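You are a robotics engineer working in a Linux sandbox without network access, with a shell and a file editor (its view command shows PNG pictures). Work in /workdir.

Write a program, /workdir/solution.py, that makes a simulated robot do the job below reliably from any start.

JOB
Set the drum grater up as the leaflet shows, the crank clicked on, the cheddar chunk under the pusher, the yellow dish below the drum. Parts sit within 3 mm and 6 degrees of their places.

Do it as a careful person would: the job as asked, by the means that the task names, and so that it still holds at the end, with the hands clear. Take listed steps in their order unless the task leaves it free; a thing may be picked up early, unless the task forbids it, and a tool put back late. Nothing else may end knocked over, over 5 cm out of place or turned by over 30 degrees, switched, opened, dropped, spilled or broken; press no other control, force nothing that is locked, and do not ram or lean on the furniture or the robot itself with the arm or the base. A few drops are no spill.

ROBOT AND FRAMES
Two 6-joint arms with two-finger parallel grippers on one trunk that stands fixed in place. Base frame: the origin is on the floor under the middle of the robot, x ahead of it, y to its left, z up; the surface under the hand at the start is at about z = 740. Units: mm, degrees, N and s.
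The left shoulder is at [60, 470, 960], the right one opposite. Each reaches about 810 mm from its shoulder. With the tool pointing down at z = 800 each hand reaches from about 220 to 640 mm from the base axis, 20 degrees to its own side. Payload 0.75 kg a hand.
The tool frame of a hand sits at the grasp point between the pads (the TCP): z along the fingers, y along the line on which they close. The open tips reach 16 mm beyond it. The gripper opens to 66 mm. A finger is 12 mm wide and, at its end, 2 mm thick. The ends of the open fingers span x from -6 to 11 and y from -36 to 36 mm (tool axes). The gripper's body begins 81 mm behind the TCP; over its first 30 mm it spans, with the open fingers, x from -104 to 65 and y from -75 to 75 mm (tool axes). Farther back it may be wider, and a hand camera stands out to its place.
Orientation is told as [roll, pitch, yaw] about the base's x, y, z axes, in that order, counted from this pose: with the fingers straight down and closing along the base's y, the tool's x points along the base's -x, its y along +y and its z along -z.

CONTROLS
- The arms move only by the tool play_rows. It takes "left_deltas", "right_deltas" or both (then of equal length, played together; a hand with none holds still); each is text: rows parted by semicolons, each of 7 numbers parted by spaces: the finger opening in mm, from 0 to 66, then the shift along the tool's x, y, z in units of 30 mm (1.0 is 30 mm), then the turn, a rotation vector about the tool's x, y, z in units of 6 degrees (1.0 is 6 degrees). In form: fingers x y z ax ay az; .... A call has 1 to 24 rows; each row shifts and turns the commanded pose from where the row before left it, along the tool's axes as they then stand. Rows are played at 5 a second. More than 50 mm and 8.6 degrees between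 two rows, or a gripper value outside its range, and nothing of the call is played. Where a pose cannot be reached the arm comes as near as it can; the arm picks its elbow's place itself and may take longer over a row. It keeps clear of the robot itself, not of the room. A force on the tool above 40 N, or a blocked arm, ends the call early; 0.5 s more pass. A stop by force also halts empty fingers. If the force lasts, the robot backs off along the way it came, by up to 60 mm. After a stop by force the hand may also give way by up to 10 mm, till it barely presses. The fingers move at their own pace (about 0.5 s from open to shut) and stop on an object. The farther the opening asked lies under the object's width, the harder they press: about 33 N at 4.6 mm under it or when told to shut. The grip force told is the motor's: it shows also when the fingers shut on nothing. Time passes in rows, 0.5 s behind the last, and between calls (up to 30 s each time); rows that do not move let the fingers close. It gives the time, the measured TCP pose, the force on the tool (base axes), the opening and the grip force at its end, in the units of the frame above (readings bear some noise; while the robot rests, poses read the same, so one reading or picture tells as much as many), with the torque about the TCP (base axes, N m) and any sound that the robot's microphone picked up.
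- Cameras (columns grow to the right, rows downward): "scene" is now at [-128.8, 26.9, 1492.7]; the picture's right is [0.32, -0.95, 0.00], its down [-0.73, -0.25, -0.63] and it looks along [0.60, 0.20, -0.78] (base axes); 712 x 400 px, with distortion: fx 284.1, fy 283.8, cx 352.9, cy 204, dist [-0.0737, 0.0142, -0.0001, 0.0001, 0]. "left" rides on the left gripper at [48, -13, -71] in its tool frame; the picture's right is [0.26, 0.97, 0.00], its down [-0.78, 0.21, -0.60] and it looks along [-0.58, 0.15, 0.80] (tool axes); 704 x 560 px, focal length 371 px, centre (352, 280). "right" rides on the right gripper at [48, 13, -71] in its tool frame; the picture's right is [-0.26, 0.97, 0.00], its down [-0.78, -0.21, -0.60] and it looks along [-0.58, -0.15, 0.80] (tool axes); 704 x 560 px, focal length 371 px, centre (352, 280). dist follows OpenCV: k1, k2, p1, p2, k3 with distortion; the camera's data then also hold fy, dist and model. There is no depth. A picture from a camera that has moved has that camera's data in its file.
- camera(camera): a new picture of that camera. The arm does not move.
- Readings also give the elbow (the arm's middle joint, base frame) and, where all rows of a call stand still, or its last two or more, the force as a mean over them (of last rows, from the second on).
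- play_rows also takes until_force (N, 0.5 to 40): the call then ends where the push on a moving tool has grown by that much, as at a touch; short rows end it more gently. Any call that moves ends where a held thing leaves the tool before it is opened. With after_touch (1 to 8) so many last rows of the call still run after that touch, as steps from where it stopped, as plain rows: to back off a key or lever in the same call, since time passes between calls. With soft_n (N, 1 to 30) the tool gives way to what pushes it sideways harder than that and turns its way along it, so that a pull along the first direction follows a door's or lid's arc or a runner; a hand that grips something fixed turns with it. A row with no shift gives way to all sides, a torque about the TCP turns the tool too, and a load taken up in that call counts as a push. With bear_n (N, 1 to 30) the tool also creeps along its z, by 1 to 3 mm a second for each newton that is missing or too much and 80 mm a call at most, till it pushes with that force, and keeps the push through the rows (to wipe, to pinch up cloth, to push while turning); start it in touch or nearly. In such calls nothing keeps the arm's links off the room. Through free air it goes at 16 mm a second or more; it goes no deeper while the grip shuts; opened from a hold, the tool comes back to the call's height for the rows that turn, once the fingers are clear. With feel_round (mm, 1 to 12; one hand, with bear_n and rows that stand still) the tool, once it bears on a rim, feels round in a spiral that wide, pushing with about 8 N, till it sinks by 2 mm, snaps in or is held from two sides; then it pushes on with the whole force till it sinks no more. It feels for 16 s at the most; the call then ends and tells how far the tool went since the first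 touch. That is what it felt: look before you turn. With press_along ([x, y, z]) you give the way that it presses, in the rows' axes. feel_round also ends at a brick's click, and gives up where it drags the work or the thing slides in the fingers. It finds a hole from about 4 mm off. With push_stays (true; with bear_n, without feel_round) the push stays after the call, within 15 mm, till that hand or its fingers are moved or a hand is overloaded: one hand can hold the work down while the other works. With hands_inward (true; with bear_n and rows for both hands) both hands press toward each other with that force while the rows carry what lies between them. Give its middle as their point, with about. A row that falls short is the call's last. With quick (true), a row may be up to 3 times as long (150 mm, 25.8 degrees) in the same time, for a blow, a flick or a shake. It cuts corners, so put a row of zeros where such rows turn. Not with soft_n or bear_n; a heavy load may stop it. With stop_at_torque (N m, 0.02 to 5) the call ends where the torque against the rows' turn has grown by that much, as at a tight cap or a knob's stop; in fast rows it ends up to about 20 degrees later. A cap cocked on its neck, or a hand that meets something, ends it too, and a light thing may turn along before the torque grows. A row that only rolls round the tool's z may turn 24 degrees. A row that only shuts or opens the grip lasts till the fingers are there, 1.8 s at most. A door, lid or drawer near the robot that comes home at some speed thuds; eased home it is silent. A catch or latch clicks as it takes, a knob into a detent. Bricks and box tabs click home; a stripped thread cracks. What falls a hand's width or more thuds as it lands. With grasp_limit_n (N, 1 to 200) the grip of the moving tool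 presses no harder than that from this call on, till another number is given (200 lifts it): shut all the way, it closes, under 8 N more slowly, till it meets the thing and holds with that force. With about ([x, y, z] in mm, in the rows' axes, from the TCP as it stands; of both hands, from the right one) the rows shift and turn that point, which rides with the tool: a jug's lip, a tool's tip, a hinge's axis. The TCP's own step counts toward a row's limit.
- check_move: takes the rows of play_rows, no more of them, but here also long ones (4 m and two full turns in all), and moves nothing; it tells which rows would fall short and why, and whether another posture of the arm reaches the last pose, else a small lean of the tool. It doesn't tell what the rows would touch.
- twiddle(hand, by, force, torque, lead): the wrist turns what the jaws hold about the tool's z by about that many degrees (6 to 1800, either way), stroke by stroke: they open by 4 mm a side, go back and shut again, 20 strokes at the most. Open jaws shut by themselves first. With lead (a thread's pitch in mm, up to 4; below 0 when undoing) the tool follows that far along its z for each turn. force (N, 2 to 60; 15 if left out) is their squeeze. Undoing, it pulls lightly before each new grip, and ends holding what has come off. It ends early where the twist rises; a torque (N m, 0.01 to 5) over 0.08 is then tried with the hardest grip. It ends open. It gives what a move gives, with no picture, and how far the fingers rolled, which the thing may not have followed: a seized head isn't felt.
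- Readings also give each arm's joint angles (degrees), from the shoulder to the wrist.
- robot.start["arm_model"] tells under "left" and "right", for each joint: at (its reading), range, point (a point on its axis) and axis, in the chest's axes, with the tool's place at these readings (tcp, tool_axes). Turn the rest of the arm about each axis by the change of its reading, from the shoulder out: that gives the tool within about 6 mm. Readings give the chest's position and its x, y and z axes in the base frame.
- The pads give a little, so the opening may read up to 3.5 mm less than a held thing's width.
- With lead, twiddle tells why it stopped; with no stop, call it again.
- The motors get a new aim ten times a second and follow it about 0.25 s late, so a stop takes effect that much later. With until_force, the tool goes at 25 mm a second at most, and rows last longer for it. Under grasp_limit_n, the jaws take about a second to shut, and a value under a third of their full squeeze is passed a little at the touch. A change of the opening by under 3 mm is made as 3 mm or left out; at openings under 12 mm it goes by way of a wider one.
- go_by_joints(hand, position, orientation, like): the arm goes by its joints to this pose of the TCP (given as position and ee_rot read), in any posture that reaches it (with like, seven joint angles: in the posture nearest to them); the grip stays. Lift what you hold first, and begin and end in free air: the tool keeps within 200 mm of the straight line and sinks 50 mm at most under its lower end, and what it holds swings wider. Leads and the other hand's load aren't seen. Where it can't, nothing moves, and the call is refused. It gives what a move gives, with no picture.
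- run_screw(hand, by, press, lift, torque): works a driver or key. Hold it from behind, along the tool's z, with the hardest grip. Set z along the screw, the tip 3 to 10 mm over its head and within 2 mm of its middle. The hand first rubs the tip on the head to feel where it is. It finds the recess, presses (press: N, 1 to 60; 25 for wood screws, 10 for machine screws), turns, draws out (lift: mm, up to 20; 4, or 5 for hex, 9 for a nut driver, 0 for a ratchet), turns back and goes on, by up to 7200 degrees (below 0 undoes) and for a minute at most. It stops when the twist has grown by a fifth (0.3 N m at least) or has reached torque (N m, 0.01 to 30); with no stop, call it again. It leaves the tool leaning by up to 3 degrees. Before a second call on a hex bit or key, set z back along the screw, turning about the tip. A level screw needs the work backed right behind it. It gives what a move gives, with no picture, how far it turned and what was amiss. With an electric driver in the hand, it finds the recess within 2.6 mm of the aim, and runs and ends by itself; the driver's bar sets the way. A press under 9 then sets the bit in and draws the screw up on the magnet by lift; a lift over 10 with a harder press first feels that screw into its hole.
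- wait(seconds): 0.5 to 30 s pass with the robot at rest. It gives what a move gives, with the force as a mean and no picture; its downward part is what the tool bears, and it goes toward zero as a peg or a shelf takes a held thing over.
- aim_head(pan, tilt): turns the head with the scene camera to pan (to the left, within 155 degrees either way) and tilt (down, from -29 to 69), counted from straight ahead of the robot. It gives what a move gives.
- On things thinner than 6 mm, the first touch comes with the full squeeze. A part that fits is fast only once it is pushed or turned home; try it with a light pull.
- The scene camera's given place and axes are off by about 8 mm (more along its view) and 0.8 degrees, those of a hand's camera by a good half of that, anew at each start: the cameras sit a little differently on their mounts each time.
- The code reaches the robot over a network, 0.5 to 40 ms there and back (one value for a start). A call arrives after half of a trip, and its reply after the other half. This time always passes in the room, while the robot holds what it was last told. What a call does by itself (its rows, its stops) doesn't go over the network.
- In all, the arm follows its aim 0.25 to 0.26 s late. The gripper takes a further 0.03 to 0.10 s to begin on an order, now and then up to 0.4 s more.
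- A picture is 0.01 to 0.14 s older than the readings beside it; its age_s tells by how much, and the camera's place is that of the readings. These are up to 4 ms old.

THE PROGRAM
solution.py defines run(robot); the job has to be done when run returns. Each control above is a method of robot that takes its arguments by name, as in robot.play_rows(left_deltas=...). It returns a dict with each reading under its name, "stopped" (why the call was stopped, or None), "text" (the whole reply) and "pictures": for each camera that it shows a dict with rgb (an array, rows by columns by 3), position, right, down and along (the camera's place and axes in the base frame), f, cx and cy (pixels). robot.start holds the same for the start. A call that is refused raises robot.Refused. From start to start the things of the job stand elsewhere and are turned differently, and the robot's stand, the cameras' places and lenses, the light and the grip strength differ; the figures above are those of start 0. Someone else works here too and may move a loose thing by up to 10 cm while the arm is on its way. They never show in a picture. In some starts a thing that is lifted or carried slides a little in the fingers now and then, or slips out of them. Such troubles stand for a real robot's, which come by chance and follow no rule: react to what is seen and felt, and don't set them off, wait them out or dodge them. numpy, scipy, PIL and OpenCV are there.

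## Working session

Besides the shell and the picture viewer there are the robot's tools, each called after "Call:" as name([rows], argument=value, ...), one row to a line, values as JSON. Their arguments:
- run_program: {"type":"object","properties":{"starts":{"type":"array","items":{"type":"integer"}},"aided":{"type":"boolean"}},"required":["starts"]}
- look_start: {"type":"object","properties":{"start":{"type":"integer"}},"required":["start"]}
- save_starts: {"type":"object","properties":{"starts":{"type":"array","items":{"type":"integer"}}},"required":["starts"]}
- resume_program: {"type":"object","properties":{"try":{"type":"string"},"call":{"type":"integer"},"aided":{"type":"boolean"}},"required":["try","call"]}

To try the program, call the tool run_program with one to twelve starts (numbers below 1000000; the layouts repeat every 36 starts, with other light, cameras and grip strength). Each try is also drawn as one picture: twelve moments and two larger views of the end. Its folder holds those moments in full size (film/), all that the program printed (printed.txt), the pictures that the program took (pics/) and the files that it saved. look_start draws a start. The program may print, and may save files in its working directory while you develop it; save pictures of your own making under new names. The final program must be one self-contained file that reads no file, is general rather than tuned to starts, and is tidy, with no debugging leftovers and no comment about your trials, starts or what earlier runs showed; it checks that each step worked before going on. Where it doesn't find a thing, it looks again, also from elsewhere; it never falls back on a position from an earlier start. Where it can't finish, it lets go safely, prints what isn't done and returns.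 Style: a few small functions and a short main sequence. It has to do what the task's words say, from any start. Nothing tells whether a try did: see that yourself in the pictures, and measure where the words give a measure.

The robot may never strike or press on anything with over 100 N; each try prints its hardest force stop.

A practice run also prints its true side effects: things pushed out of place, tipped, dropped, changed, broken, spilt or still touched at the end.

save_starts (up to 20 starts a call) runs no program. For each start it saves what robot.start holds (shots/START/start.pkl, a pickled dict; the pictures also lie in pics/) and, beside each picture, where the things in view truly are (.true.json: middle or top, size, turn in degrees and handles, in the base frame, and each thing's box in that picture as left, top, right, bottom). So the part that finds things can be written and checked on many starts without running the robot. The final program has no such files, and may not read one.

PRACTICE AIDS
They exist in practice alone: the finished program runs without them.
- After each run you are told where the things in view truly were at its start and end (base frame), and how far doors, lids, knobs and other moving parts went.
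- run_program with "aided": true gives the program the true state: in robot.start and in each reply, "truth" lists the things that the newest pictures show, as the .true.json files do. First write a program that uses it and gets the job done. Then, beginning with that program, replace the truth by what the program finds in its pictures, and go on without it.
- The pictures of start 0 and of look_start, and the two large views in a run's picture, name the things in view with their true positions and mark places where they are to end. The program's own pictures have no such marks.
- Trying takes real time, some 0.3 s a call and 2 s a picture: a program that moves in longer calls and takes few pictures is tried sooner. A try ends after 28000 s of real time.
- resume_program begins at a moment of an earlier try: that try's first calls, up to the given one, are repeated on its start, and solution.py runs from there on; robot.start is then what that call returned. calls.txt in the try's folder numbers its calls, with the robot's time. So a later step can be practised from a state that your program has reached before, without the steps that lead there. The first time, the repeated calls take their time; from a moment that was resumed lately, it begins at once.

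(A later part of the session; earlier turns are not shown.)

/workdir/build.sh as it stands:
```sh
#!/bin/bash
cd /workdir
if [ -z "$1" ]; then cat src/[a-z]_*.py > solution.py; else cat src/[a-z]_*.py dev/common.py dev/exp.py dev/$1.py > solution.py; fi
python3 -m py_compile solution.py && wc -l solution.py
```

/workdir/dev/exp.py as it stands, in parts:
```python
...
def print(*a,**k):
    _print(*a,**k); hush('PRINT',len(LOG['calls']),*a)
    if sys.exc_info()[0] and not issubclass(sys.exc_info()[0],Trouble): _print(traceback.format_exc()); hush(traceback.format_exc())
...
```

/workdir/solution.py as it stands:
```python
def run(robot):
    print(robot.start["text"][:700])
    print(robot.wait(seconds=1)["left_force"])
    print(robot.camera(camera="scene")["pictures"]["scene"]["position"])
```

Call:
resume_program(try="055_start315", call=110)

```text
start 315: the program ran to its end; ended at 319 s after 2 calls; force stops 0; side effects: gr housing is still touched; picture: runs/057_start315/film.png
truly, at the start (base frame, mm): grater base middle [535.0, 20.0, 760.0], turned -90.0 degrees; grater column middle [653.0, 2.0, 777.0], turned 145.0 degrees; grater housing middle [590.0, 255.0, 790.0], turned -62.0 degrees; shredding drum middle [407.0, 62.0, 795.0], turned 12.0 degrees; cheddar chunk middle [487.0, 279.0, 761.0], turned 48.0 degrees; feed chute middle [619.0, -191.0, 770.0], turned 23.0 degrees; food pusher middle [386.0, -17.0, 773.0], turned 178.0 degrees; yellow dish middle [339.0, 191.0, 761.0], turned -168.0 degrees; grater crank middle [424.0, -147.0, 752.0], turned 119.0 degrees; cinnamon tin middle [485.0, 370.0, 748.0], turned 0.0 degrees; yellow mailer right inner wall middle [440.0, 477.0, 741.0], turned to 0.0 degrees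 (shut 90.0, open 0.0); yellow mailer right wall top middle [440.0, 509.0, 741.0], turned to 0.0 degrees (shut 90.0, open 0.0); yellow mailer right front ear middle [358.0, 552.0, 741.0], turned to -0.0 degrees (shut 90.0, open 0.0); yellow mailer right outer wall middle [440.0, 542.0, 741.0], turned to -0.0 degrees (shut 90.0, open 0.0)
truly, at the end (base frame, mm): grater base middle [535.0, 20.0, 760.0], turned -90.0 degrees; grater column middle [535.0, -20.0, 793.0], turned 90.0 degrees; grater housing middle [580.0, 187.0, 790.0], turned -62.0 degrees; shredding drum middle [407.0, 62.0, 795.0], turned 12.0 degrees; cheddar chunk middle [487.0, 279.0, 761.0], turned 48.0 degrees; feed chute middle [619.0, -191.0, 770.0], turned 23.0 degrees; food pusher middle [386.0, -17.0, 773.0], turned 178.0 degrees; yellow dish middle [339.0, 191.0, 761.0], turned -168.0 degrees; grater crank middle [424.0, -147.0, 752.0], turned 119.0 degrees; cinnamon tin middle [485.0, 370.0, 748.0], turned 0.0 degrees; leaflet middle [805.0, 41.0, 873.0], turned -90.0 degrees; yellow mailer right inner wall middle [440.0, 477.0, 741.0], turned to 0.0 degrees (shut 90.0, open 0.0); yellow mailer right wall top middle [440.0, 509.0, 741.0], turned to 0.0 degrees (shut 90.0, open 0.0); yellow mailer right back ear middle [522.0, 552.0, 741.0], turned to 0.0 degrees (shut 90.0, open 0.0); yellow mailer right lid wing middle [606.0, 562.0, 741.0], turned to 0.0 degrees (shut 90.0, open 0.0); yellow mailer right outer wall middle [440.0, 542.0, 741.0], turned to -0.0 degrees (shut 90.0, open 0.0)
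truly, parts that move: yellow mailer right inner wall turns from 90 (shut) to 0 (open) degrees: 0 at the start, 0 to 0 on the way, 0 at the end; yellow mailer right wall top turns from 90 (shut) to 0 (open) degrees: 0 at the start, 0 to 0 on the way, 0 at the end; yellow mailer right front ear turns from 90 (shut) to 0 (open) degrees: -0 at the start, -0 to -0 on the way, -0 at the end; yellow mailer right outer wall turns from 90 (shut) to 0 (open) degrees: -0 at the start, -0 to -0 on the way, -0 at the end; yellow mailer right back ear turns from 90 (shut) to 0 (open) degrees: 0 at the start, 0 to 0 on the way, 0 at the end; yellow mailer right lid wing turns from 90 (shut) to 0 (open) degrees: 0 at the start, 0 to 0 on the way, 0 at the end; yellow mailer front wall turns from 90 (shut) to 0 (open) degrees: 0 at the start, 0 to 0 on the way, 0 at the end
t: 318.0
left_position: [580.0, 251.8, 844.5]
left_ee_rot: [-8.5, -72.9, 37.9]
left_force: [-1.4, -4.0, 14.4]
left_wrist_torque: [-1.03, 0.19, -0.17]
left_finger_gap: 65.7
left_grip_force: 0.0
left_joint angles: [41.4, 47.6, 0.0, 88.4, -91.8, 64.4, 136.0]
left_elbow: [255.8, 297.0, 1118.0]
right_position: [401.1, -378.3, 1067.4]
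right_ee_rot: [0.0, -5.2, 15.2]
right_force: [0.7, -0.2, 0.1]
right_wrist_torque: [0.01, 0.05, -0.02]
right_finger_gap: 66.1
right_grip_force: 0.0
right_joint angles: [15.1, -4.6, 0.0, 94.2, 0.0, 85.3, -0.2]
right_elbow: [94.0, -461.0, 1263.9]
left joints allow a turn about the tool's z of: [310.0, -40.0]
chest position: [-0.2, -0.1, 960.0]
chest axes: [[1.0, 0.0, 0.
[-1.1, -4.5, 13.2]
[-124.     2.7 1494. ]
```

```bash
cd /workdir && ./build.sh && cmp solution.py old/solution_final_c.py && echo final restored; ls runs | tail -1; ls runs/$(ls runs | tail -1)/pics | tail -8 | tr '\n' ' '
```

```text
2439 solution.py
final restored
057_start315
138_scene.json 138_scene.png 
```

View /workdir/runs/055_start310/film.png

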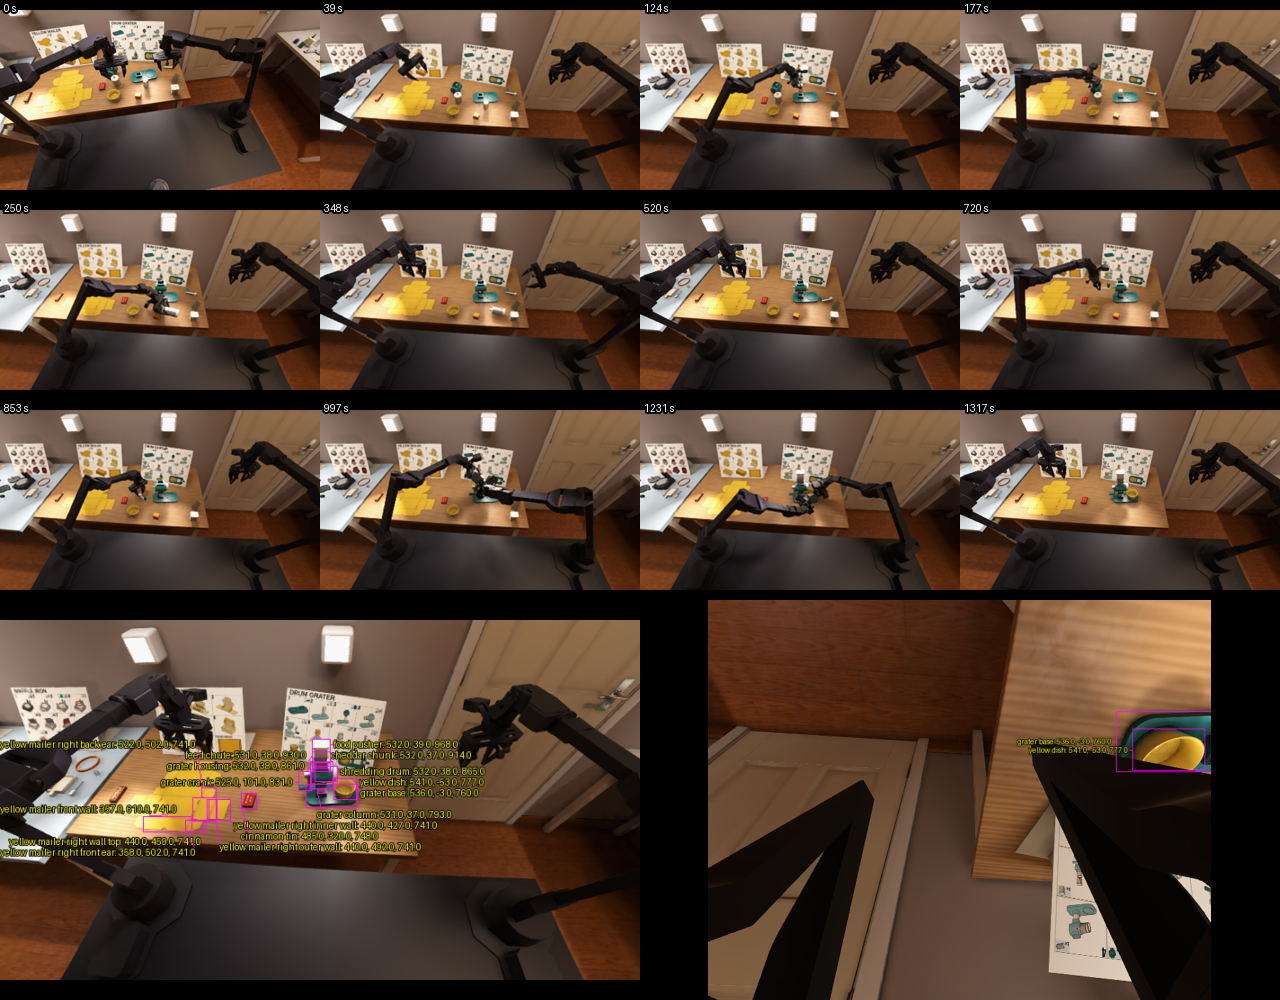

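Call:
run_program(starts=[325,330,332,352,357,359])

```text
start 325: the program ran to its end; ended at 927 s after 442 calls; force stops 0; side effects: none; picture: runs/058_start325/film.png
truly, at the start (base frame, mm): grater base middle [549.0, -22.0, 760.0], turned -84.0 degrees; grater column middle [354.0, 157.0, 777.0], turned -64.0 degrees; grater housing middle [558.0, 200.0, 790.0], turned -60.0 degrees; shredding drum middle [406.0, -11.0, 795.0], turned -11.0 degrees; cheddar chunk middle [355.0, -172.0, 761.0], turned -59.0 degrees; feed chute middle [520.0, -180.0, 770.0], turned 23.0 degrees; food pusher middle [319.0, -77.0, 773.0], turned 166.0 degrees; yellow dish middle [382.0, 304.0, 761.0], turned -5.0 degrees; grater crank middle [617.0, -220.0, 752.0], turned 111.0 degrees
truly, at the end (base frame, mm): grater base middle [549.0, -22.0, 760.0], turned -84.0 degrees; grater column middle [552.0, -61.0, 793.0], turned -84.0 degrees; grater housing middle [553.0, -62.0, 861.0], turned -84.0 degrees; shredding drum middle [553.0, -62.0, 865.0], turned 178.0 degrees; cheddar chunk middle [553.0, -62.0, 914.0], turned 96.0 degrees; feed chute middle [553.0, -62.0, 930.0], turned 96.0 degrees; food pusher middle [554.0, -62.0, 968.0], turned 96.0 degrees; yellow dish middle [544.0, 29.0, 777.0], turned 51.0 degrees; grater crank middle [558.0, -125.0, 831.0], turned -176.0 degrees; yellow mailer right inner wall middle [440.0, 427.0, 741.0], turned to 0.0 degrees (shut 90.0, open 0.0); cinnamon tin middle [485.0, 320.0, 748.0], turned 0.0 degrees; yellow mailer right wall top middle [440.0, 459.0, 741.0], turned to 0.0 degrees (shut 90.0, open 0.0); yellow mailer right outer wall middle [440.0, 492.0, 741.0], turned to -0.0 degrees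 (shut 90.0, open 0.0); yellow mailer right front ear middle [358.0, 502.0, 741.0], turned to -0.0 degrees (shut 90.0, open 0.0); yellow mailer right back ear middle [522.0, 502.0, 741.0], turned to 0.0 degrees (shut 90.0, open 0.0); yellow mailer front wall middle [357.0, 610.0, 741.0], turned to 0.0 degrees (shut 90.0, open 0.0)
truly, parts that move: yellow mailer right inner wall turns from 90 (shut) to 0 (open) degrees: 0 at the start, 0 to 0 on the way, 0 at the end; yellow mailer right wall top turns from 90 (shut) to 0 (open) degrees: 0 at the start, 0 to 0 on the way, 0 at the end; yellow mailer right outer wall turns from 90 (shut) to 0 (open) degrees: -0 at the start, -0 to -0 on the way, -0 at the end; yellow mailer right front ear turns from 90 (shut) to 0 (open) degrees: -0 at the start, -0 to -0 on the way, -0 at the end; yellow mailer right back ear turns from 90 (shut) to 0 (open) degrees: 0 at the start, 0 to 0 on the way, 0 at the end; yellow mailer front wall turns from 90 (shut) to 0 (open) degrees: 0 at the start, 0 to 0 on the way, 0 at the end; yellow mailer right lid wing turns from 90 (shut) to 0 (open) degrees: 0 at the start, 0 to 0 on the way, 0 at the end

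start 330: the program ran to its end; ended at 1576 s after 743 calls; force stops 0; side effects: none; picture: runs/058_start330/film.png
truly, at the start (base frame, mm): grater base middle [592.0, 81.0, 760.0], turned -99.0 degrees; grater column middle [416.0, -82.0, 777.0], turned -54.0 degrees; grater housing middle [457.0, 25.0, 790.0], turned -40.0 degrees; shredding drum middle [486.0, 283.0, 795.0], turned -42.0 degrees; cheddar chunk middle [447.0, 179.0, 761.0], turned 42.0 degrees; feed chute middle [507.0, -143.0, 770.0], turned -169.0 degrees; food pusher middle [350.0, 72.0, 773.0], turned 111.0 degrees; yellow dish middle [344.0, 192.0, 761.0], turned -90.0 degrees; grater crank middle [608.0, -109.0, 752.0], turned -123.0 degrees; cinnamon tin middle [485.0, 420.0, 748.0], turned 0.0 degrees; yellow mailer right inner wall middle [440.0, 527.0, 741.0], turned to 0.0 degrees (shut 90.0, open 0.0)
truly, at the end (base frame, mm): grater base middle [592.0, 81.0, 760.0], turned -99.0 degrees; grater column middle [585.0, 41.0, 793.0], turned -99.0 degrees; grater housing middle [585.0, 41.0, 861.0], turned -98.0 degrees; shredding drum middle [585.0, 41.0, 865.0], turned -6.0 degrees; cheddar chunk middle [585.0, 42.0, 914.0], turned 82.0 degrees; feed chute middle [585.0, 41.0, 930.0], turned -99.0 degrees; food pusher middle [585.0, 42.0, 968.0], turned 81.0 degrees; yellow dish middle [600.0, 129.0, 778.0], turned 148.0 degrees; grater crank middle [577.0, -22.0, 831.0], turned -6.0 degrees; cinnamon tin middle [485.0, 420.0, 748.0], turned 0.0 degrees; yellow mailer right inner wall middle [440.0, 527.0, 741.0], turned to 0.0 degrees (shut 90.0, open 0.0); yellow mailer right wall top middle [440.0, 559.0, 741.0], turned to 0.0 degrees (shut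 90.0, open 0.0); yellow mailer right outer wall middle [440.0, 592.0, 741.0], turned to -0.0 degrees (shut 90.0, open 0.0); yellow mailer right front ear middle [358.0, 602.0, 741.0], turned to -0.0 degrees (shut 90.0, open 0.0); yellow mailer right back ear middle [522.0, 602.0, 741.0], turned to 0.0 degrees (shut 90.0, open 0.0)
truly, parts that move: yellow mailer right inner wall turns from 90 (shut) to 0 (open) degrees: 0 at the start, 0 to 0 on the way, 0 at the end; yellow mailer right wall top turns from 90 (shut) to 0 (open) degrees: 0 at the start, 0 to 0 on the way, 0 at the end; yellow mailer right outer wall turns from 90 (shut) to 0 (open) degrees: -0 at the start, -0 to -0 on the way, -0 at the end; yellow mailer right front ear turns from 90 (shut) to 0 (open) degrees: -0 at the start, -0 to -0 on the way, -0 at the end; yellow mailer right back ear turns from 90 (shut) to 0 (open) degrees: 0 at the start, 0 to 0 on the way, 0 at the end; yellow mailer right lid wing turns from 90 (shut) to 0 (open) degrees: 0 at the start, 0 to 0 on the way, 0 at the end
Looking again: the crank is not where it was.
Looking again: the crank does not go in.

start 332: the program ran to its end; ended at 2735 s after 1162 calls; force stops 0; side effects: none; picture: runs/058_start332/film.png
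truly, at the start (base frame, mm): grater base middle [566.0, 7.0, 760.0], turned -78.0 degrees; grater column middle [428.0, -53.0, 777.0], turned -177.0 degrees; grater housing middle [584.0, 281.0, 790.0], turned 104.0 degrees; shredding drum middle [399.0, 319.0, 795.0], turned 163.0 degrees; cheddar chunk middle [554.0, 181.0, 761.0], turned 103.0 degrees; feed chute middle [376.0, -116.0, 770.0], turned -88.0 degrees; food pusher middle [619.0, -152.0, 773.0], turned 143.0 degrees; yellow dish middle [382.0, 124.0, 761.0], turned -91.0 degrees; grater crank middle [478.0, -217.0, 752.0], turned -22.0 degrees; cinnamon tin middle [485.0, 370.0, 748.0], turned 0.0 degrees
truly, at the end (base frame, mm): grater base middle [480.0, 52.0, 760.0], turned -77.0 degrees; grater column middle [490.0, 13.0, 793.0], turned -77.0 degrees; grater housing middle [490.0, 12.0, 861.0], turned -77.0 degrees; shredding drum middle [490.0, 12.0, 865.0], turned 8.0 degrees; cheddar chunk middle [489.0, 11.0, 914.0], turned 103.0 degrees; feed chute middle [490.0, 12.0, 930.0], turned -77.0 degrees; food pusher middle [489.0, 12.0, 968.0], turned 103.0 degrees; yellow dish middle [469.0, 99.0, 777.0], turned -3.0 degrees; grater crank middle [505.0, -50.0, 831.0], turned 18.0 degrees; cinnamon tin middle [485.0, 370.0, 748.0], turned 0.0 degrees; yellow mailer right inner wall middle [441.0, 477.0, 741.0], turned to 0.0 degrees (shut 90.0, open 0.0); yellow mailer right wall top middle [441.0, 509.0, 741.0], turned to 0.0 degrees (shut 90.0, open 0.0); yellow mailer right outer wall middle [441.0, 542.0, 741.0], turned to -0.0 degrees (shut 90.0, open 0.0); yellow mailer right front ear middle [358.0, 551.0, 741.0], turned to -0.0 degrees (shut 90.0, open 0.0); yellow mailer right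 back ear middle [523.0, 551.0, 741.0], turned to 0.0 degrees (shut 90.0, open 0.0); yellow mailer right lid wing middle [606.0, 561.0, 741.0], turned to 0.0 degrees (shut 90.0, open 0.0)
truly, parts that move: yellow mailer right inner wall turns from 90 (shut) to 0 (open) degrees: 0 at the start, 0 to 0 on the way, 0 at the end; yellow mailer right wall top turns from 90 (shut) to 0 (open) degrees: 0 at the start, 0 to 0 on the way, 0 at the end; yellow mailer right outer wall turns from 90 (shut) to 0 (open) degrees: -0 at the start, -0 to -0 on the way, -0 at the end; yellow mailer right front ear turns from 90 (shut) to 0 (open) degrees: -0 at the start, -0 to -0 on the way, -0 at the end; yellow mailer right back ear turns from 90 (shut) to 0 (open) degrees: 0 at the start, 0 to 0 on the way, 0 at the end; yellow mailer right lid wing turns from 90 (shut) to 0 (open) degrees: 0 at the start, 0 to 0 on the way, 0 at the end; yellow mailer front wall turns from 90 (shut) to 0 (open) degrees: 0 at the start, 0 to 0 on the way, 0 at the end
Looking again: the crank is not where it was.
Looking again: the drum does not sit right.
Looking again: something holds up the left hand.
Looking again: the drum does not go in.

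start 352: the program ran to its end; ended at 1197 s after 560 calls; force stops 1, the hardest at 47 N; side effects: none; picture: runs/058_start352/film.png
truly, at the start (base frame, mm): grater base middle [583.0, 141.0, 760.0], turned 25.0 degrees; grater column middle [441.0, 415.0, 777.0], turned 146.0 degrees; grater housing middle [423.0, 312.0, 790.0], turned -76.0 degrees; shredding drum middle [536.0, 340.0, 795.0], turned -174.0 degrees; cheddar chunk middle [466.0, -108.0, 761.0], turned 40.0 degrees; feed chute middle [486.0, -18.0, 770.0], turned -40.0 degrees; food pusher middle [395.0, -20.0, 773.0], turned 52.0 degrees; yellow dish middle [376.0, 180.0, 761.0], turned -111.0 degrees; grater crank middle [577.0, -18.0, 752.0], turned 115.0 degrees; cinnamon tin middle [535.0, 470.0, 748.0], turned 0.0 degrees; yellow mailer right inner wall middle [490.0, 577.0, 741.0], turned to 0.0 degrees (shut 90.0, open 0.0); yellow mailer right wall top middle [490.0, 609.0, 741.0], turned to 0.0 degrees (shut 90.0, open 0.0); leaflet middle [848.0, 179.0, 873.0], turned -93.0 degrees
truly, at the end (base frame, mm): grater base middle [530.0, 93.0, 760.0], turned -85.0 degrees; grater column middle [534.0, 54.0, 793.0], turned -85.0 degrees; grater housing middle [535.0, 54.0, 861.0], turned -85.0 degrees; shredding drum middle [534.0, 55.0, 865.0], turned 5.0 degrees; cheddar chunk middle [533.0, 54.0, 914.0], turned -85.0 degrees; feed chute middle [534.0, 54.0, 930.0], turned 95.0 degrees; food pusher middle [533.0, 54.0, 968.0], turned -85.0 degrees; yellow dish middle [526.0, 142.0, 777.0], turned 63.0 degrees; grater crank middle [540.0, -9.0, 831.0], turned -176.0 degrees; cinnamon tin middle [535.0, 470.0, 748.0], turned 0.0 degrees; yellow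 mailer right inner wall middle [490.0, 577.0, 741.0], turned to 0.0 degrees (shut 90.0, open 0.0); yellow mailer right wall top middle [490.0, 609.0, 741.0], turned to 0.0 degrees (shut 90.0, open 0.0); yellow mailer right front ear middle [408.0, 652.0, 741.0], turned to -0.0 degrees (shut 90.0, open 0.0); yellow mailer right outer wall middle [490.0, 642.0, 741.0], turned to -0.0 degrees (shut 90.0, open 0.0)
truly, parts that move: yellow mailer right inner wall turns from 90 (shut) to 0 (open) degrees: 0 at the start, 0 to 0 on the way, 0 at the end; yellow mailer right wall top turns from 90 (shut) to 0 (open) degrees: 0 at the start, 0 to 0 on the way, 0 at the end; yellow mailer right front ear turns from 90 (shut) to 0 (open) degrees: -0 at the start, -0 to -0 on the way, -0 at the end; yellow mailer right outer wall turns from 90 (shut) to 0 (open) degrees: -0 at the start, -0 to -0 on the way, -0 at the end; yellow mailer right back ear turns from 90 (shut) to 0 (open) degrees: 0 at the start, 0 to 0 on the way, 0 at the end; yellow mailer right lid wing turns from 90 (shut) to 0 (open) degrees: 0 at the start, 0 to 0 on the way, 0 at the end; yellow mailer front wall turns from 90 (shut) to 0 (open) degrees: 0 at the start, 0 to 0 on the way, 0 at the end
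Looking again: stopped in row 21 (left hand): the force on the tool passed its limit at 47 N (the readings are from after the stop); the commanded pose is now the measured one.

start 357: the program ran to its end; ended at 1324 s after 584 calls; force stops 0; side effects: none; picture: runs/058_start357/film.png
truly, at the start (base frame, mm): grater base middle [584.0, -63.0, 760.0], turned -90.0 degrees; grater column middle [697.0, -160.0, 777.0], turned 125.0 degrees; grater housing middle [632.0, 132.0, 790.0], turned -44.0 degrees; shredding drum middle [423.0, 32.0, 795.0], turned -99.0 degrees; cheddar chunk middle [487.0, -142.0, 761.0], turned -151.0 degrees; feed chute middle [403.0, -134.0, 770.0], turned -154.0 degrees; food pusher middle [437.0, -231.0, 773.0], turned -72.0 degrees; yellow dish middle [426.0, 131.0, 761.0], turned -93.0 degrees; grater crank middle [561.0, -229.0, 752.0], turned 154.0 degrees
truly, at the end (base frame, mm): grater base middle [557.0, -4.0, 760.0], turned -86.0 degrees; grater column middle [560.0, -43.0, 793.0], turned 94.0 degrees; grater housing middle [560.0, -44.0, 861.0], turned -87.0 degrees; shredding drum middle [560.0, -43.0, 865.0], turned -177.0 degrees; cheddar chunk middle [560.0, -45.0, 914.0], turned -87.0 degrees; feed chute middle [560.0, -43.0, 930.0], turned -87.0 degrees; food pusher middle [559.0, -43.0, 968.0], turned -87.0 degrees; yellow dish middle [554.0, 46.0, 777.0], turned 157.0 degrees; grater crank middle [564.0, -107.0, 831.0], turned 6.0 degrees; yellow mailer right inner wall middle [490.0, 427.0, 741.0], turned to 0.0 degrees (shut 90.0, open 0.0); yellow mailer right wall top middle [490.0, 459.0, 741.0], turned to 0.0 degrees (shut 90.0, open 0.0); yellow mailer right front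 ear middle [408.0, 502.0, 741.0], turned to -0.0 degrees (shut 90.0, open 0.0); cinnamon tin middle [535.0, 320.0, 748.0], turned 0.0 degrees; yellow mailer right outer wall middle [490.0, 492.0, 741.0], turned to -0.0 degrees (shut 90.0, open 0.0); yellow mailer right back ear middle [572.0, 502.0, 741.0], turned to 0.0 degrees (shut 90.0, open 0.0); yellow mailer front wall middle [407.0, 610.0, 741.0], turned to 0.0 degrees (shut 90.0, open 0.0)
truly, parts that move: yellow mailer right inner wall turns from 90 (shut) to 0 (open) degrees: 0 at the start, 0 to 0 on the way, 0 at the end; yellow mailer right wall top turns from 90 (shut) to 0 (open) degrees: 0 at the start, 0 to 0 on the way, 0 at the end; yellow mailer right front ear turns from 90 (shut) to 0 (open) degrees: -0 at the start, -0 to -0 on the way, -0 at the end; yellow mailer right outer wall turns from 90 (shut) to 0 (open) degrees: -0 at the start, -0 to -0 on the way, -0 at the end; yellow mailer right back ear turns from 90 (shut) to 0 (open) degrees: 0 at the start, 0 to 0 on the way, 0 at the end; yellow mailer front wall turns from 90 (shut) to 0 (open) degrees: 0 at the start, 0 to 0 on the way, 0 at the end; yellow mailer right lid wing turns from 90 (shut) to 0 (open) degrees: 0 at the start, 0 to 0 on the way, 0 at the end
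Looking again: the base is not where it was.
Looking again: the cheddar has turned in the fingers.

start 359: the program ran to its end; ended at 1220 s after 558 calls; force stops 0; side effects: none; picture: runs/058_start359/film.png
truly, at the start (base frame, mm): grater base middle [455.0, 62.0, 760.0], turned 164.0 degrees; grater column middle [309.0, -107.0, 777.0], turned 21.0 degrees; grater housing middle [553.0, 270.0, 790.0], turned -11.0 degrees; shredding drum middle [282.0, 193.0, 795.0], turned 169.0 degrees; cheddar chunk middle [286.0, -166.0, 761.0], turned -159.0 degrees; feed chute middle [457.0, -175.0, 770.0], turned 16.0 degrees; food pusher middle [448.0, -84.0, 773.0], turned 116.0 degrees; yellow dish middle [397.0, 255.0, 761.0], turned -81.0 degrees; grater crank middle [548.0, -97.0, 752.0], turned 74.0 degrees
truly, at the end (base frame, mm): grater base middle [455.0, 62.0, 760.0], turned 164.0 degrees; grater column middle [416.0, 73.0, 793.0], turned -17.0 degrees; grater housing middle [416.0, 73.0, 861.0], turned 162.0 degrees; shredding drum middle [416.0, 73.0, 865.0], turned 52.0 degrees; cheddar chunk middle [417.0, 72.0, 914.0], turned 162.0 degrees; feed chute middle [416.0, 73.0, 930.0], turned -18.0 degrees; food pusher middle [416.0, 72.0, 968.0], turned 162.0 degrees; yellow dish middle [502.0, 49.0, 777.0], turned -60.0 degrees; grater crank middle [356.0, 93.0, 831.0], turned 44.0 degrees; cinnamon tin middle [435.0, 420.0, 748.0], turned 0.0 degrees; yellow mailer right inner wall middle [391.0, 527.0, 741.0], turned to 0.0 degrees (shut 90.0, open 0.0); yellow mailer right wall top middle [391.0, 559.0, 741.0], turned to 0.0 degrees (shut 90.0, open 0.0); yellow mailer right outer wall middle [391.0, 592.0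, 741.0], turned to -0.0 degrees (shut 90.0, open 0.0); yellow mailer right back ear middle [473.0, 601.0, 741.0], turned to 0.0 degrees (shut 90.0, open 0.0); yellow mailer right front ear middle [308.0, 601.0, 741.0], turned to -0.0 degrees (shut 90.0, open 0.0); yellow mailer right lid wing middle [556.0, 611.0, 741.0], turned to 0.0 degrees (shut 90.0, open 0.0)
truly, parts that move: yellow mailer right inner wall turns from 90 (shut) to 0 (open) degrees: 0 at the start, 0 to 0 on the way, 0 at the end; yellow mailer right wall top turns from 90 (shut) to 0 (open) degrees: 0 at the start, 0 to 0 on the way, 0 at the end; yellow mailer right outer wall turns from 90 (shut) to 0 (open) degrees: -0 at the start, -0 to -0 on the way, -0 at the end; yellow mailer right back ear turns from 90 (shut) to 0 (open) degrees: 0 at the start, 0 to 0 on the way, 0 at the end; yellow mailer right front ear turns from 90 (shut) to 0 (open) degrees: -0 at the start, -0 to -0 on the way, -0 at the end; yellow mailer right lid wing turns from 90 (shut) to 0 (open) degrees: 0 at the start, 0 to 0 on the way, 0 at the end
Looking again: the dish has turned in the fingers.
```

```bash
cd /workdir && cmp solution.py old/solution_final_c.py && cmp solution.py runs/058_start332/solution.py && echo "file on disk = the one tried"; python3 - <<'EOF'
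import numpy as np
D={325:[(549,-22,-84),(552,-61,-84),(553,-62,-84),(553,-62,None),(553,-62,96),(553,-62,96),(554,-62,96),(544,29),(558,-125)],
330:[(592,81,-99),(585,41,-99),(585,41,-98),(585,41,None),(585,42,82),(585,41,-99),(585,42,81),(600,129),(577,-22)],
332:[(480,52,-77),(490,13,-77),(490,12,-77),(490,12,None),(489,11,103),(490,12,-77),(489,12,103),(469,99),(505,-50)],
352:[(530,93,-85),(534,54,-85),(535,54,-85),(534,55,None),(533,54,-85),(534,54,95),(533,54,-85),(526,142),(540,-9)],
357:[(557,-4,-86),(560,-43,94),(560,-44,-87),(560,-43,None),(560,-45,-87),(560,-43,-87),(559,-43,-87),(554,46),(564,-107)],
359:[(455,62,164),(416,73,-17),(416,73,162),(416,73,None),(417,72,162),(416,73,-18),(416,72,162),(502,49),(356,93)]}
for s,(b,*st,d,c) in D.items():
    u=lambda a:np.array([np.cos(np.radians(a)),np.sin(np.radians(a))]); B=np.array(b[:2]); h=np.array(st[1][:2]); k=np.array(c)-h; a=u(st[1][2]); side=k[1]*a[0]-k[0]*a[1]
    print(s,'stack off %.1f'%max(np.linalg.norm(np.array(p[:2])-B-40*u(b[2])) for p in st),'turn',max(abs((p[2]-b[2]+45)%90-45) for p in st if p[2] is not None),'dish %.1f'%np.linalg.norm(np.array(d)-B+50*u(b[2])),'crank out %.1f aside %.1f (%.1f deg)'%(k@a,side,np.degrees(np.arcsin(side/33.5))))
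EOF
for r in 332 352; do grep aim_head runs/058_start$r/calls.txt | tr '\n' ';'; echo; done
python3 - <<'EOF'
import glob,cv2,numpy as np
rows=[]
for r,ns in (('352',[2]),('332',[3,4,5])):
    fs=sorted(glob.glob(f'/workdir/runs/058_start{r}/pics/*.png'),key=lambda f:int(f.split('/')[-1].split('_')[0]))
    k=[i for i,f in enumerate(fs) if 'scene' in f]; print(r,[fs[i].split('/')[-1] for i in k])
    for n in ns:
        i=k[min(n,len(k)-1)]; ims=[]
        for f in fs[i-5:i+1]:
            im=cv2.imread(f)
            im=cv2.resize(im[80:260,240:466],(225,180)) if 'scene' in f else cv2.resize(im,(225,180),interpolation=cv2.INTER_AREA)[::-1,::-1].copy()
            cv2.putText(im,r+' '+f.split('/')[-1][:-4],(2,12),0,0.4,(0,255,0),1); ims.append(im)
        rows.append(np.hstack(ims))
cv2.imwrite('/workdir/v/a.png',np.vstack(rows))
EOF
```

```text
file on disk = the one tried
325 stack off 1.4 turn 0 dish 1.3 crank out 63.2 aside -1.6 (-2.8 deg)
330 stack off 0.9 turn 1 dish 1.4 crank out 63.5 aside 0.8 (1.4 deg)
332 stack off 2.0 turn 0 dish 1.7 crank out 63.8 aside 0.7 (1.1 deg)
352 stack off 1.9 turn 0 dish 0.9 crank out 63.2 aside -0.5 (-0.9 deg)
357 stack off 1.2 turn 1 dish 0.5 crank out 63.1 aside 0.7 (1.2 deg)
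359 stack off 1.2 turn 2 dish 1.3 crank out 63.2 aside -0.5 (-0.8 deg)
3 8.6 s aim_head;252 544.3 s aim_head;504 1064.9 s aim_head;583 1302.0 s aim_head;671 1551.7 s aim_head;716 1681.8 s aim_head;918 2160.2 s aim_head;1140 2667.8 s aim_head;
3 9.1 s aim_head;147 335.4 s aim_head;538 1130.0 s aim_head;
352 ['000_scene.png', '005_scene.png', '176_scene.png', '588_scene.png']
332 ['000_scene.png', '005_scene.png', '291_scene.png', '555_scene.png', '637_scene.png', '728_scene.png', '774_scene.png', '980_scene.png', '1206_scene.png']
```

View /workdir/v/a.png

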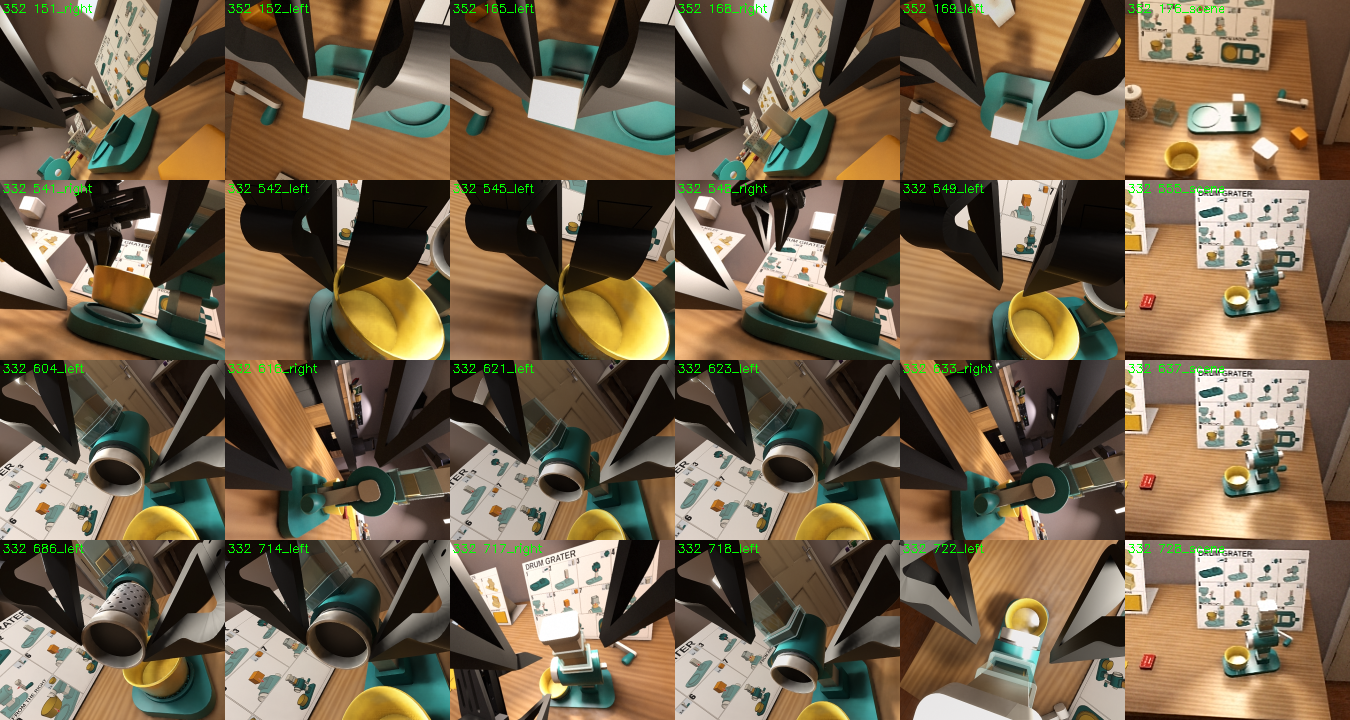

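```bash
cd /workdir && cmp solution.py old/solution_final_c.py && echo same && ls runs | tail -20 && cat runs/058_start332/printed.txt && wc -l src/*.py
```

```text
same
055_start293
055_start295
055_start302
055_start304
055_start306
055_start307
055_start309
055_start310
055_start312
055_start314
055_start315
055_start317
056_start315
057_start315
058_start325
058_start330
058_start332
058_start352
058_start357
058_start359
Looking again: the crank is not where it was.
Looking again: the drum does not sit right.
Looking again: something holds up the left hand.
Looking again: the drum does not go in.
   155 src/a_geometry.py
    98 src/b_shapes.py
   163 src/c_parts.py
    93 src/d_belief.py
   161 src/e_vision.py
   243 src/f_world.py
   309 src/g_finding.py
   318 src/h_plan.py
   125 src/i_rig.py
    43 src/j_survey.py
   330 src/k_skills.py
   165 src/l_site.py
   193 src/m_steps.py
    43 src/z_main.py
  2439 total
```

```bash
cd /workdir && cat src/m_steps.py src/z_main.py
```

```text
# ---------------------------------------------------------------------------------------------------------------- steps

HANGING = SEATS["drum"].pose @ SEATS["crank"].pose


def fit(rig, name):
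    fitting = fetch(rig, name)
    fitting.line_up()
    fitting.insert(within=4.5 if name == "dish" else 2.5)
    fitting.let_go()
    check_seat(rig, name, fitting.side)


def fit_housing(rig, name):
    """Makes sure which end of the housing is the open one, and sets it on the column."""
    housing = rig.world.pose(name)
    ends = placed(housing, grid([-41, 41], np.arange(-18, 19, 6), np.arange(37, 74, 6)))
    inspect(rig, name, ends, housing[:3, 1:3].T)
    fit(rig, name)


def read_shaft(rig):
    drum = rig.world.pose("drum")
    inspect(rig, "drum", placed(drum, grid([-5, 0, 5], [-5, 0, 5], [111])), drum[:3, :2].T)


def fit_drum(rig, name):
    """Sees how the square shaft stands, so that the crank can hang down, and slides the drum in."""
    read_shaft(rig)
    fit(rig, name)


def hold_drum(rig, busy):
    """Pinches the drum's rim with the hand that is not busy."""
    world, grasps = rig.world, grasps_of("drum")
    move = plan_guide(world, "drum", grasps[grasps.seats], world.pose("drum")[None, None], np.zeros(1), busy)
    seat = world.nearest_seat("drum")
    pinch(rig, "drum", move.side, move.grasp)
    world.take("drum", move.side, move.grasp)
    world.shake()
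    world.hold_to("drum", "housing", seat.pose, [0.5, 0.5, 2, 0.5, 0.5, 5])
    look(rig, move.side, "drum")
    return Fitting(rig, "drum", move.side, seat)


def press_together(rig, *fittings):
    """Presses the crank and the drum toward each other in ever firmer pushes, till the crank clicks."""
    for force in range(18, 46, 5):
        if rig.clicked:
            return
        ramp = np.linspace(0, force, 7)
        with suppress(Trouble):
            rig.play({fitting.side: fitting.brace(np.r_[ramp[1:], force, ramp[::-1], 0]) for fitting in fittings})
    if not rig.clicked:
        raise Trouble("the crank did not click")


def crank_angle(world):
    """How far the crank is from hanging straight down."""
    turned = inv(HANGING) @ world.pose("crank", "housing")
    return np.degrees(np.arctan2(turned[1, 0], turned[0, 0]))


def turn_drum(rig, angle):
    world, grasps = rig.world, grasps_of("drum")
    turns = turn(z=np.linspace(0, angle, 6))
    move = plan_guide(world, "drum", grasps[grasps.seats], (world.pose("drum") @ turns)[None], np.zeros(1))
    park(rig, other(move.side))
    pinch(rig, "drum", move.side, move.grasp, 12)
    drum = world.pose("drum")
    tools = drum @ turns @ inv(drum) @ world.pose(move.side)
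    rig.follow(move.side, world.joints_for(move.side, tools))
    world.move("drum", turn(z=log6(inv(drum) @ world.pose(move.side) @ inv(tools[0]) @ drum)[5]))
    world.shake()
    withdraw(rig, move.side)


def hang_crank(rig):
    """The crank swings down by its weight; where it has stopped short, a hand turns the drum the rest of the way."""
    for _ in range(4):
        hanging = rig.world.pose("housing") @ HANGING
        inspect(rig, "crank", placed(hanging, grid([0, 35, 70], [-15, 15], [10, 30])), hanging[:3, :2].T)
        if abs(crank_angle(rig.world)) < 3:
            return
        turn_drum(rig, -np.clip(crank_angle(rig.world), -25, 25))


def click_crank(rig, name):
    """Clears the crank's way, sets it on the drum's shaft and presses it home against the other hand."""
    base = rig.world.pose("base")
    for part in rig.world.loose:
        if part != name and distance_to(rig.world, part, crank_room(base)) < 10:
            set_aside(rig, part, grater_room(base))
    read_shaft(rig)
    crank = fetch(rig, name, [shaft_side(base)])
    crank.line_up()
    crank.backing = hold_drum(rig, crank.side)
    look(rig, crank.side, "housing", "drum", name)
    crank.insert(within=6)
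    press_together(rig, crank, crank.backing)
    crank.let_go()
    crank.backing.let_go()
    hang_crank(rig)


def fit_chute(rig, name):
    """Sees how the cheddar leans, and sets the chute over it."""
    world = rig.world
    world.loosen("cheddar", SEATS["cheddar"].play)
    side = shaft_side(world.pose("base"))
    watch(rig, side, world.points("cheddar", 100), "housing", unlike=world.pose("housing")[:3, 1:3].T)
    fit(rig, name)


STEPS = {"housing": fit_housing, "drum": fit_drum, "crank": click_crank, "chute": fit_chute}


def empty_hand(rig, side, proper):
    """Lets go of what a hand holds: in its seat if it is home, else on the table, in a proper rest or as it comes."""
    world, name = rig.world, rig.world.held_by(side)
    if name is None:
        return withdraw(rig, side)
    if name == "base":
        return release_base(rig, side)
    with suppress(Trouble):
        check_hold(rig, side)
    if world.held_by(side) is None:
        return withdraw(rig, side)
    fitting = Fitting(rig, name, side, world.nearest_seat(name))
    if apart(fitting.tool(fitting.gap()), world.pose(side))[0] < 10:
        if rig.clicked or (name != "crank" and fitting.gap() < 2.5):
            return fitting.let_go()
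        if fitting.gap() < fitting.seat.depth + 9:
            fitting.draw_out()
    return set_aside(rig, name, grater_room(world.pose("base"))) if proper else lay_down(rig, side)


def empty_hands(rig):
    for side in sorted(rig.grasps, key=lambda side: rig.world.held_by(side) != "drum"):
        for proper in (True, True, True, False, False):
            with suppress(Trouble):
                if side in rig.grasps:
                    empty_hand(rig, side, proper)
        if side in rig.grasps:
            raise Trouble(f"the {side} hand cannot let go")
        park(rig, side)


def hand_room(world, name):
    """Ghosts of the hand as it would best seat a part and leave it if no loose part were in the way."""
    seat, grasps = SEATS[name], grasps_of(name)
    host, grasps = world.pose(seat.host), grasps[grasps.seats]
    poses, obstacles = host @ seat_poses(name, seat), Obstacles(world, [name, *world.loose])
    move = cheapest(grasp_costs(world, obstacles, grasps, poses, host[:3, :3] @ seat.entry), grasps, poses, name)
    return [("hand", move.pose @ move.grasp.pose @ shift(z=-back)) for back in (0, STANDOFF)]


def clear_for(rig, name, moved):
    """Sets aside a part that may keep the hands from taking the named one or seating it; gives its name."""
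    world, base, hand = rig.world, rig.world.pose("base"), hand_room(rig.world, name)
    if first_grasps(world, name, Obstacles(world, [name]), None)[1].min() < np.inf:
        names = neighbours(world, [MIDDLE, stack_on(base)[name][:3, 3]], [name])
        names.sort(key=lambda part: distance_to(world, part, hand) > 10)
    else:
        names = neighbours(world, [world.points(name, 50).mean(0)], [name])
    names += [name] * (name in world.loose)
    return make_room(rig, grater_room(base) + hand, [part for part in names if part not in moved])


def finished(world):
    return not world.undone and abs(crank_angle(world)) < 4.5


def assemble(rig):
    """Takes the leaflet's steps that are left, in their order."""
    world, moved = rig.world, []
    if not world.undone:
        return hang_crank(rig)
    for _ in range(24):
        if not world.undone:
            return
        name = world.undone[0]
        try:
            STEPS.get(name, fit)(rig, name)
            moved = []
        except Stuck:
            if rig.grasps:
                raise
            if not world.sits(name):
                moved.append(clear_for(rig, name, moved))
    raise Trouble("the steps do not come to an end")


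# ----------------------------------------------------------------------------------------------------------------- main

MISHAPS = (Trouble, ValueError, LookupError)


def give_up(rig):
    """Lets go of whatever the hands hold, takes them clear and tells what is not done."""
    with suppress(*MISHAPS):
        empty_hands(rig)
    for side in SIDES:
        with suppress(*MISHAPS):
            park(rig, side)
    print("Not done:", ", ".join(rig.world.undone) or "the crank does not hang straight down")


def set_up_grater(rig):
    """Looks the table over and does what is left to do, till a look shows the job done; gives whether it did."""
    mishaps = Counter()
    for _ in range(24):
        try:
            empty_hands(rig)
            survey(rig)
            if finished(rig.world):
                return True
            if not rig.world.sits("column"):
                prepare(rig)
            assemble(rig)
        except MISHAPS as mishap:
            print(f"Looking again: {mishap}.")
            rig.world.failed_grasps += rig.last_pinch
            rig.last_pinch = []
            mishaps[str(mishap), len(rig.world.undone)] += 1
            if max(mishaps.values()) > 5:
                break
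    return False


def run(robot):
    rig = Rig(robot)
    for side in SIDES:
        rig.world.calibrate_mount(side, rig.picture(side, robot.start["pictures"][side]))
    if not set_up_grater(rig):
        give_up(rig)
```

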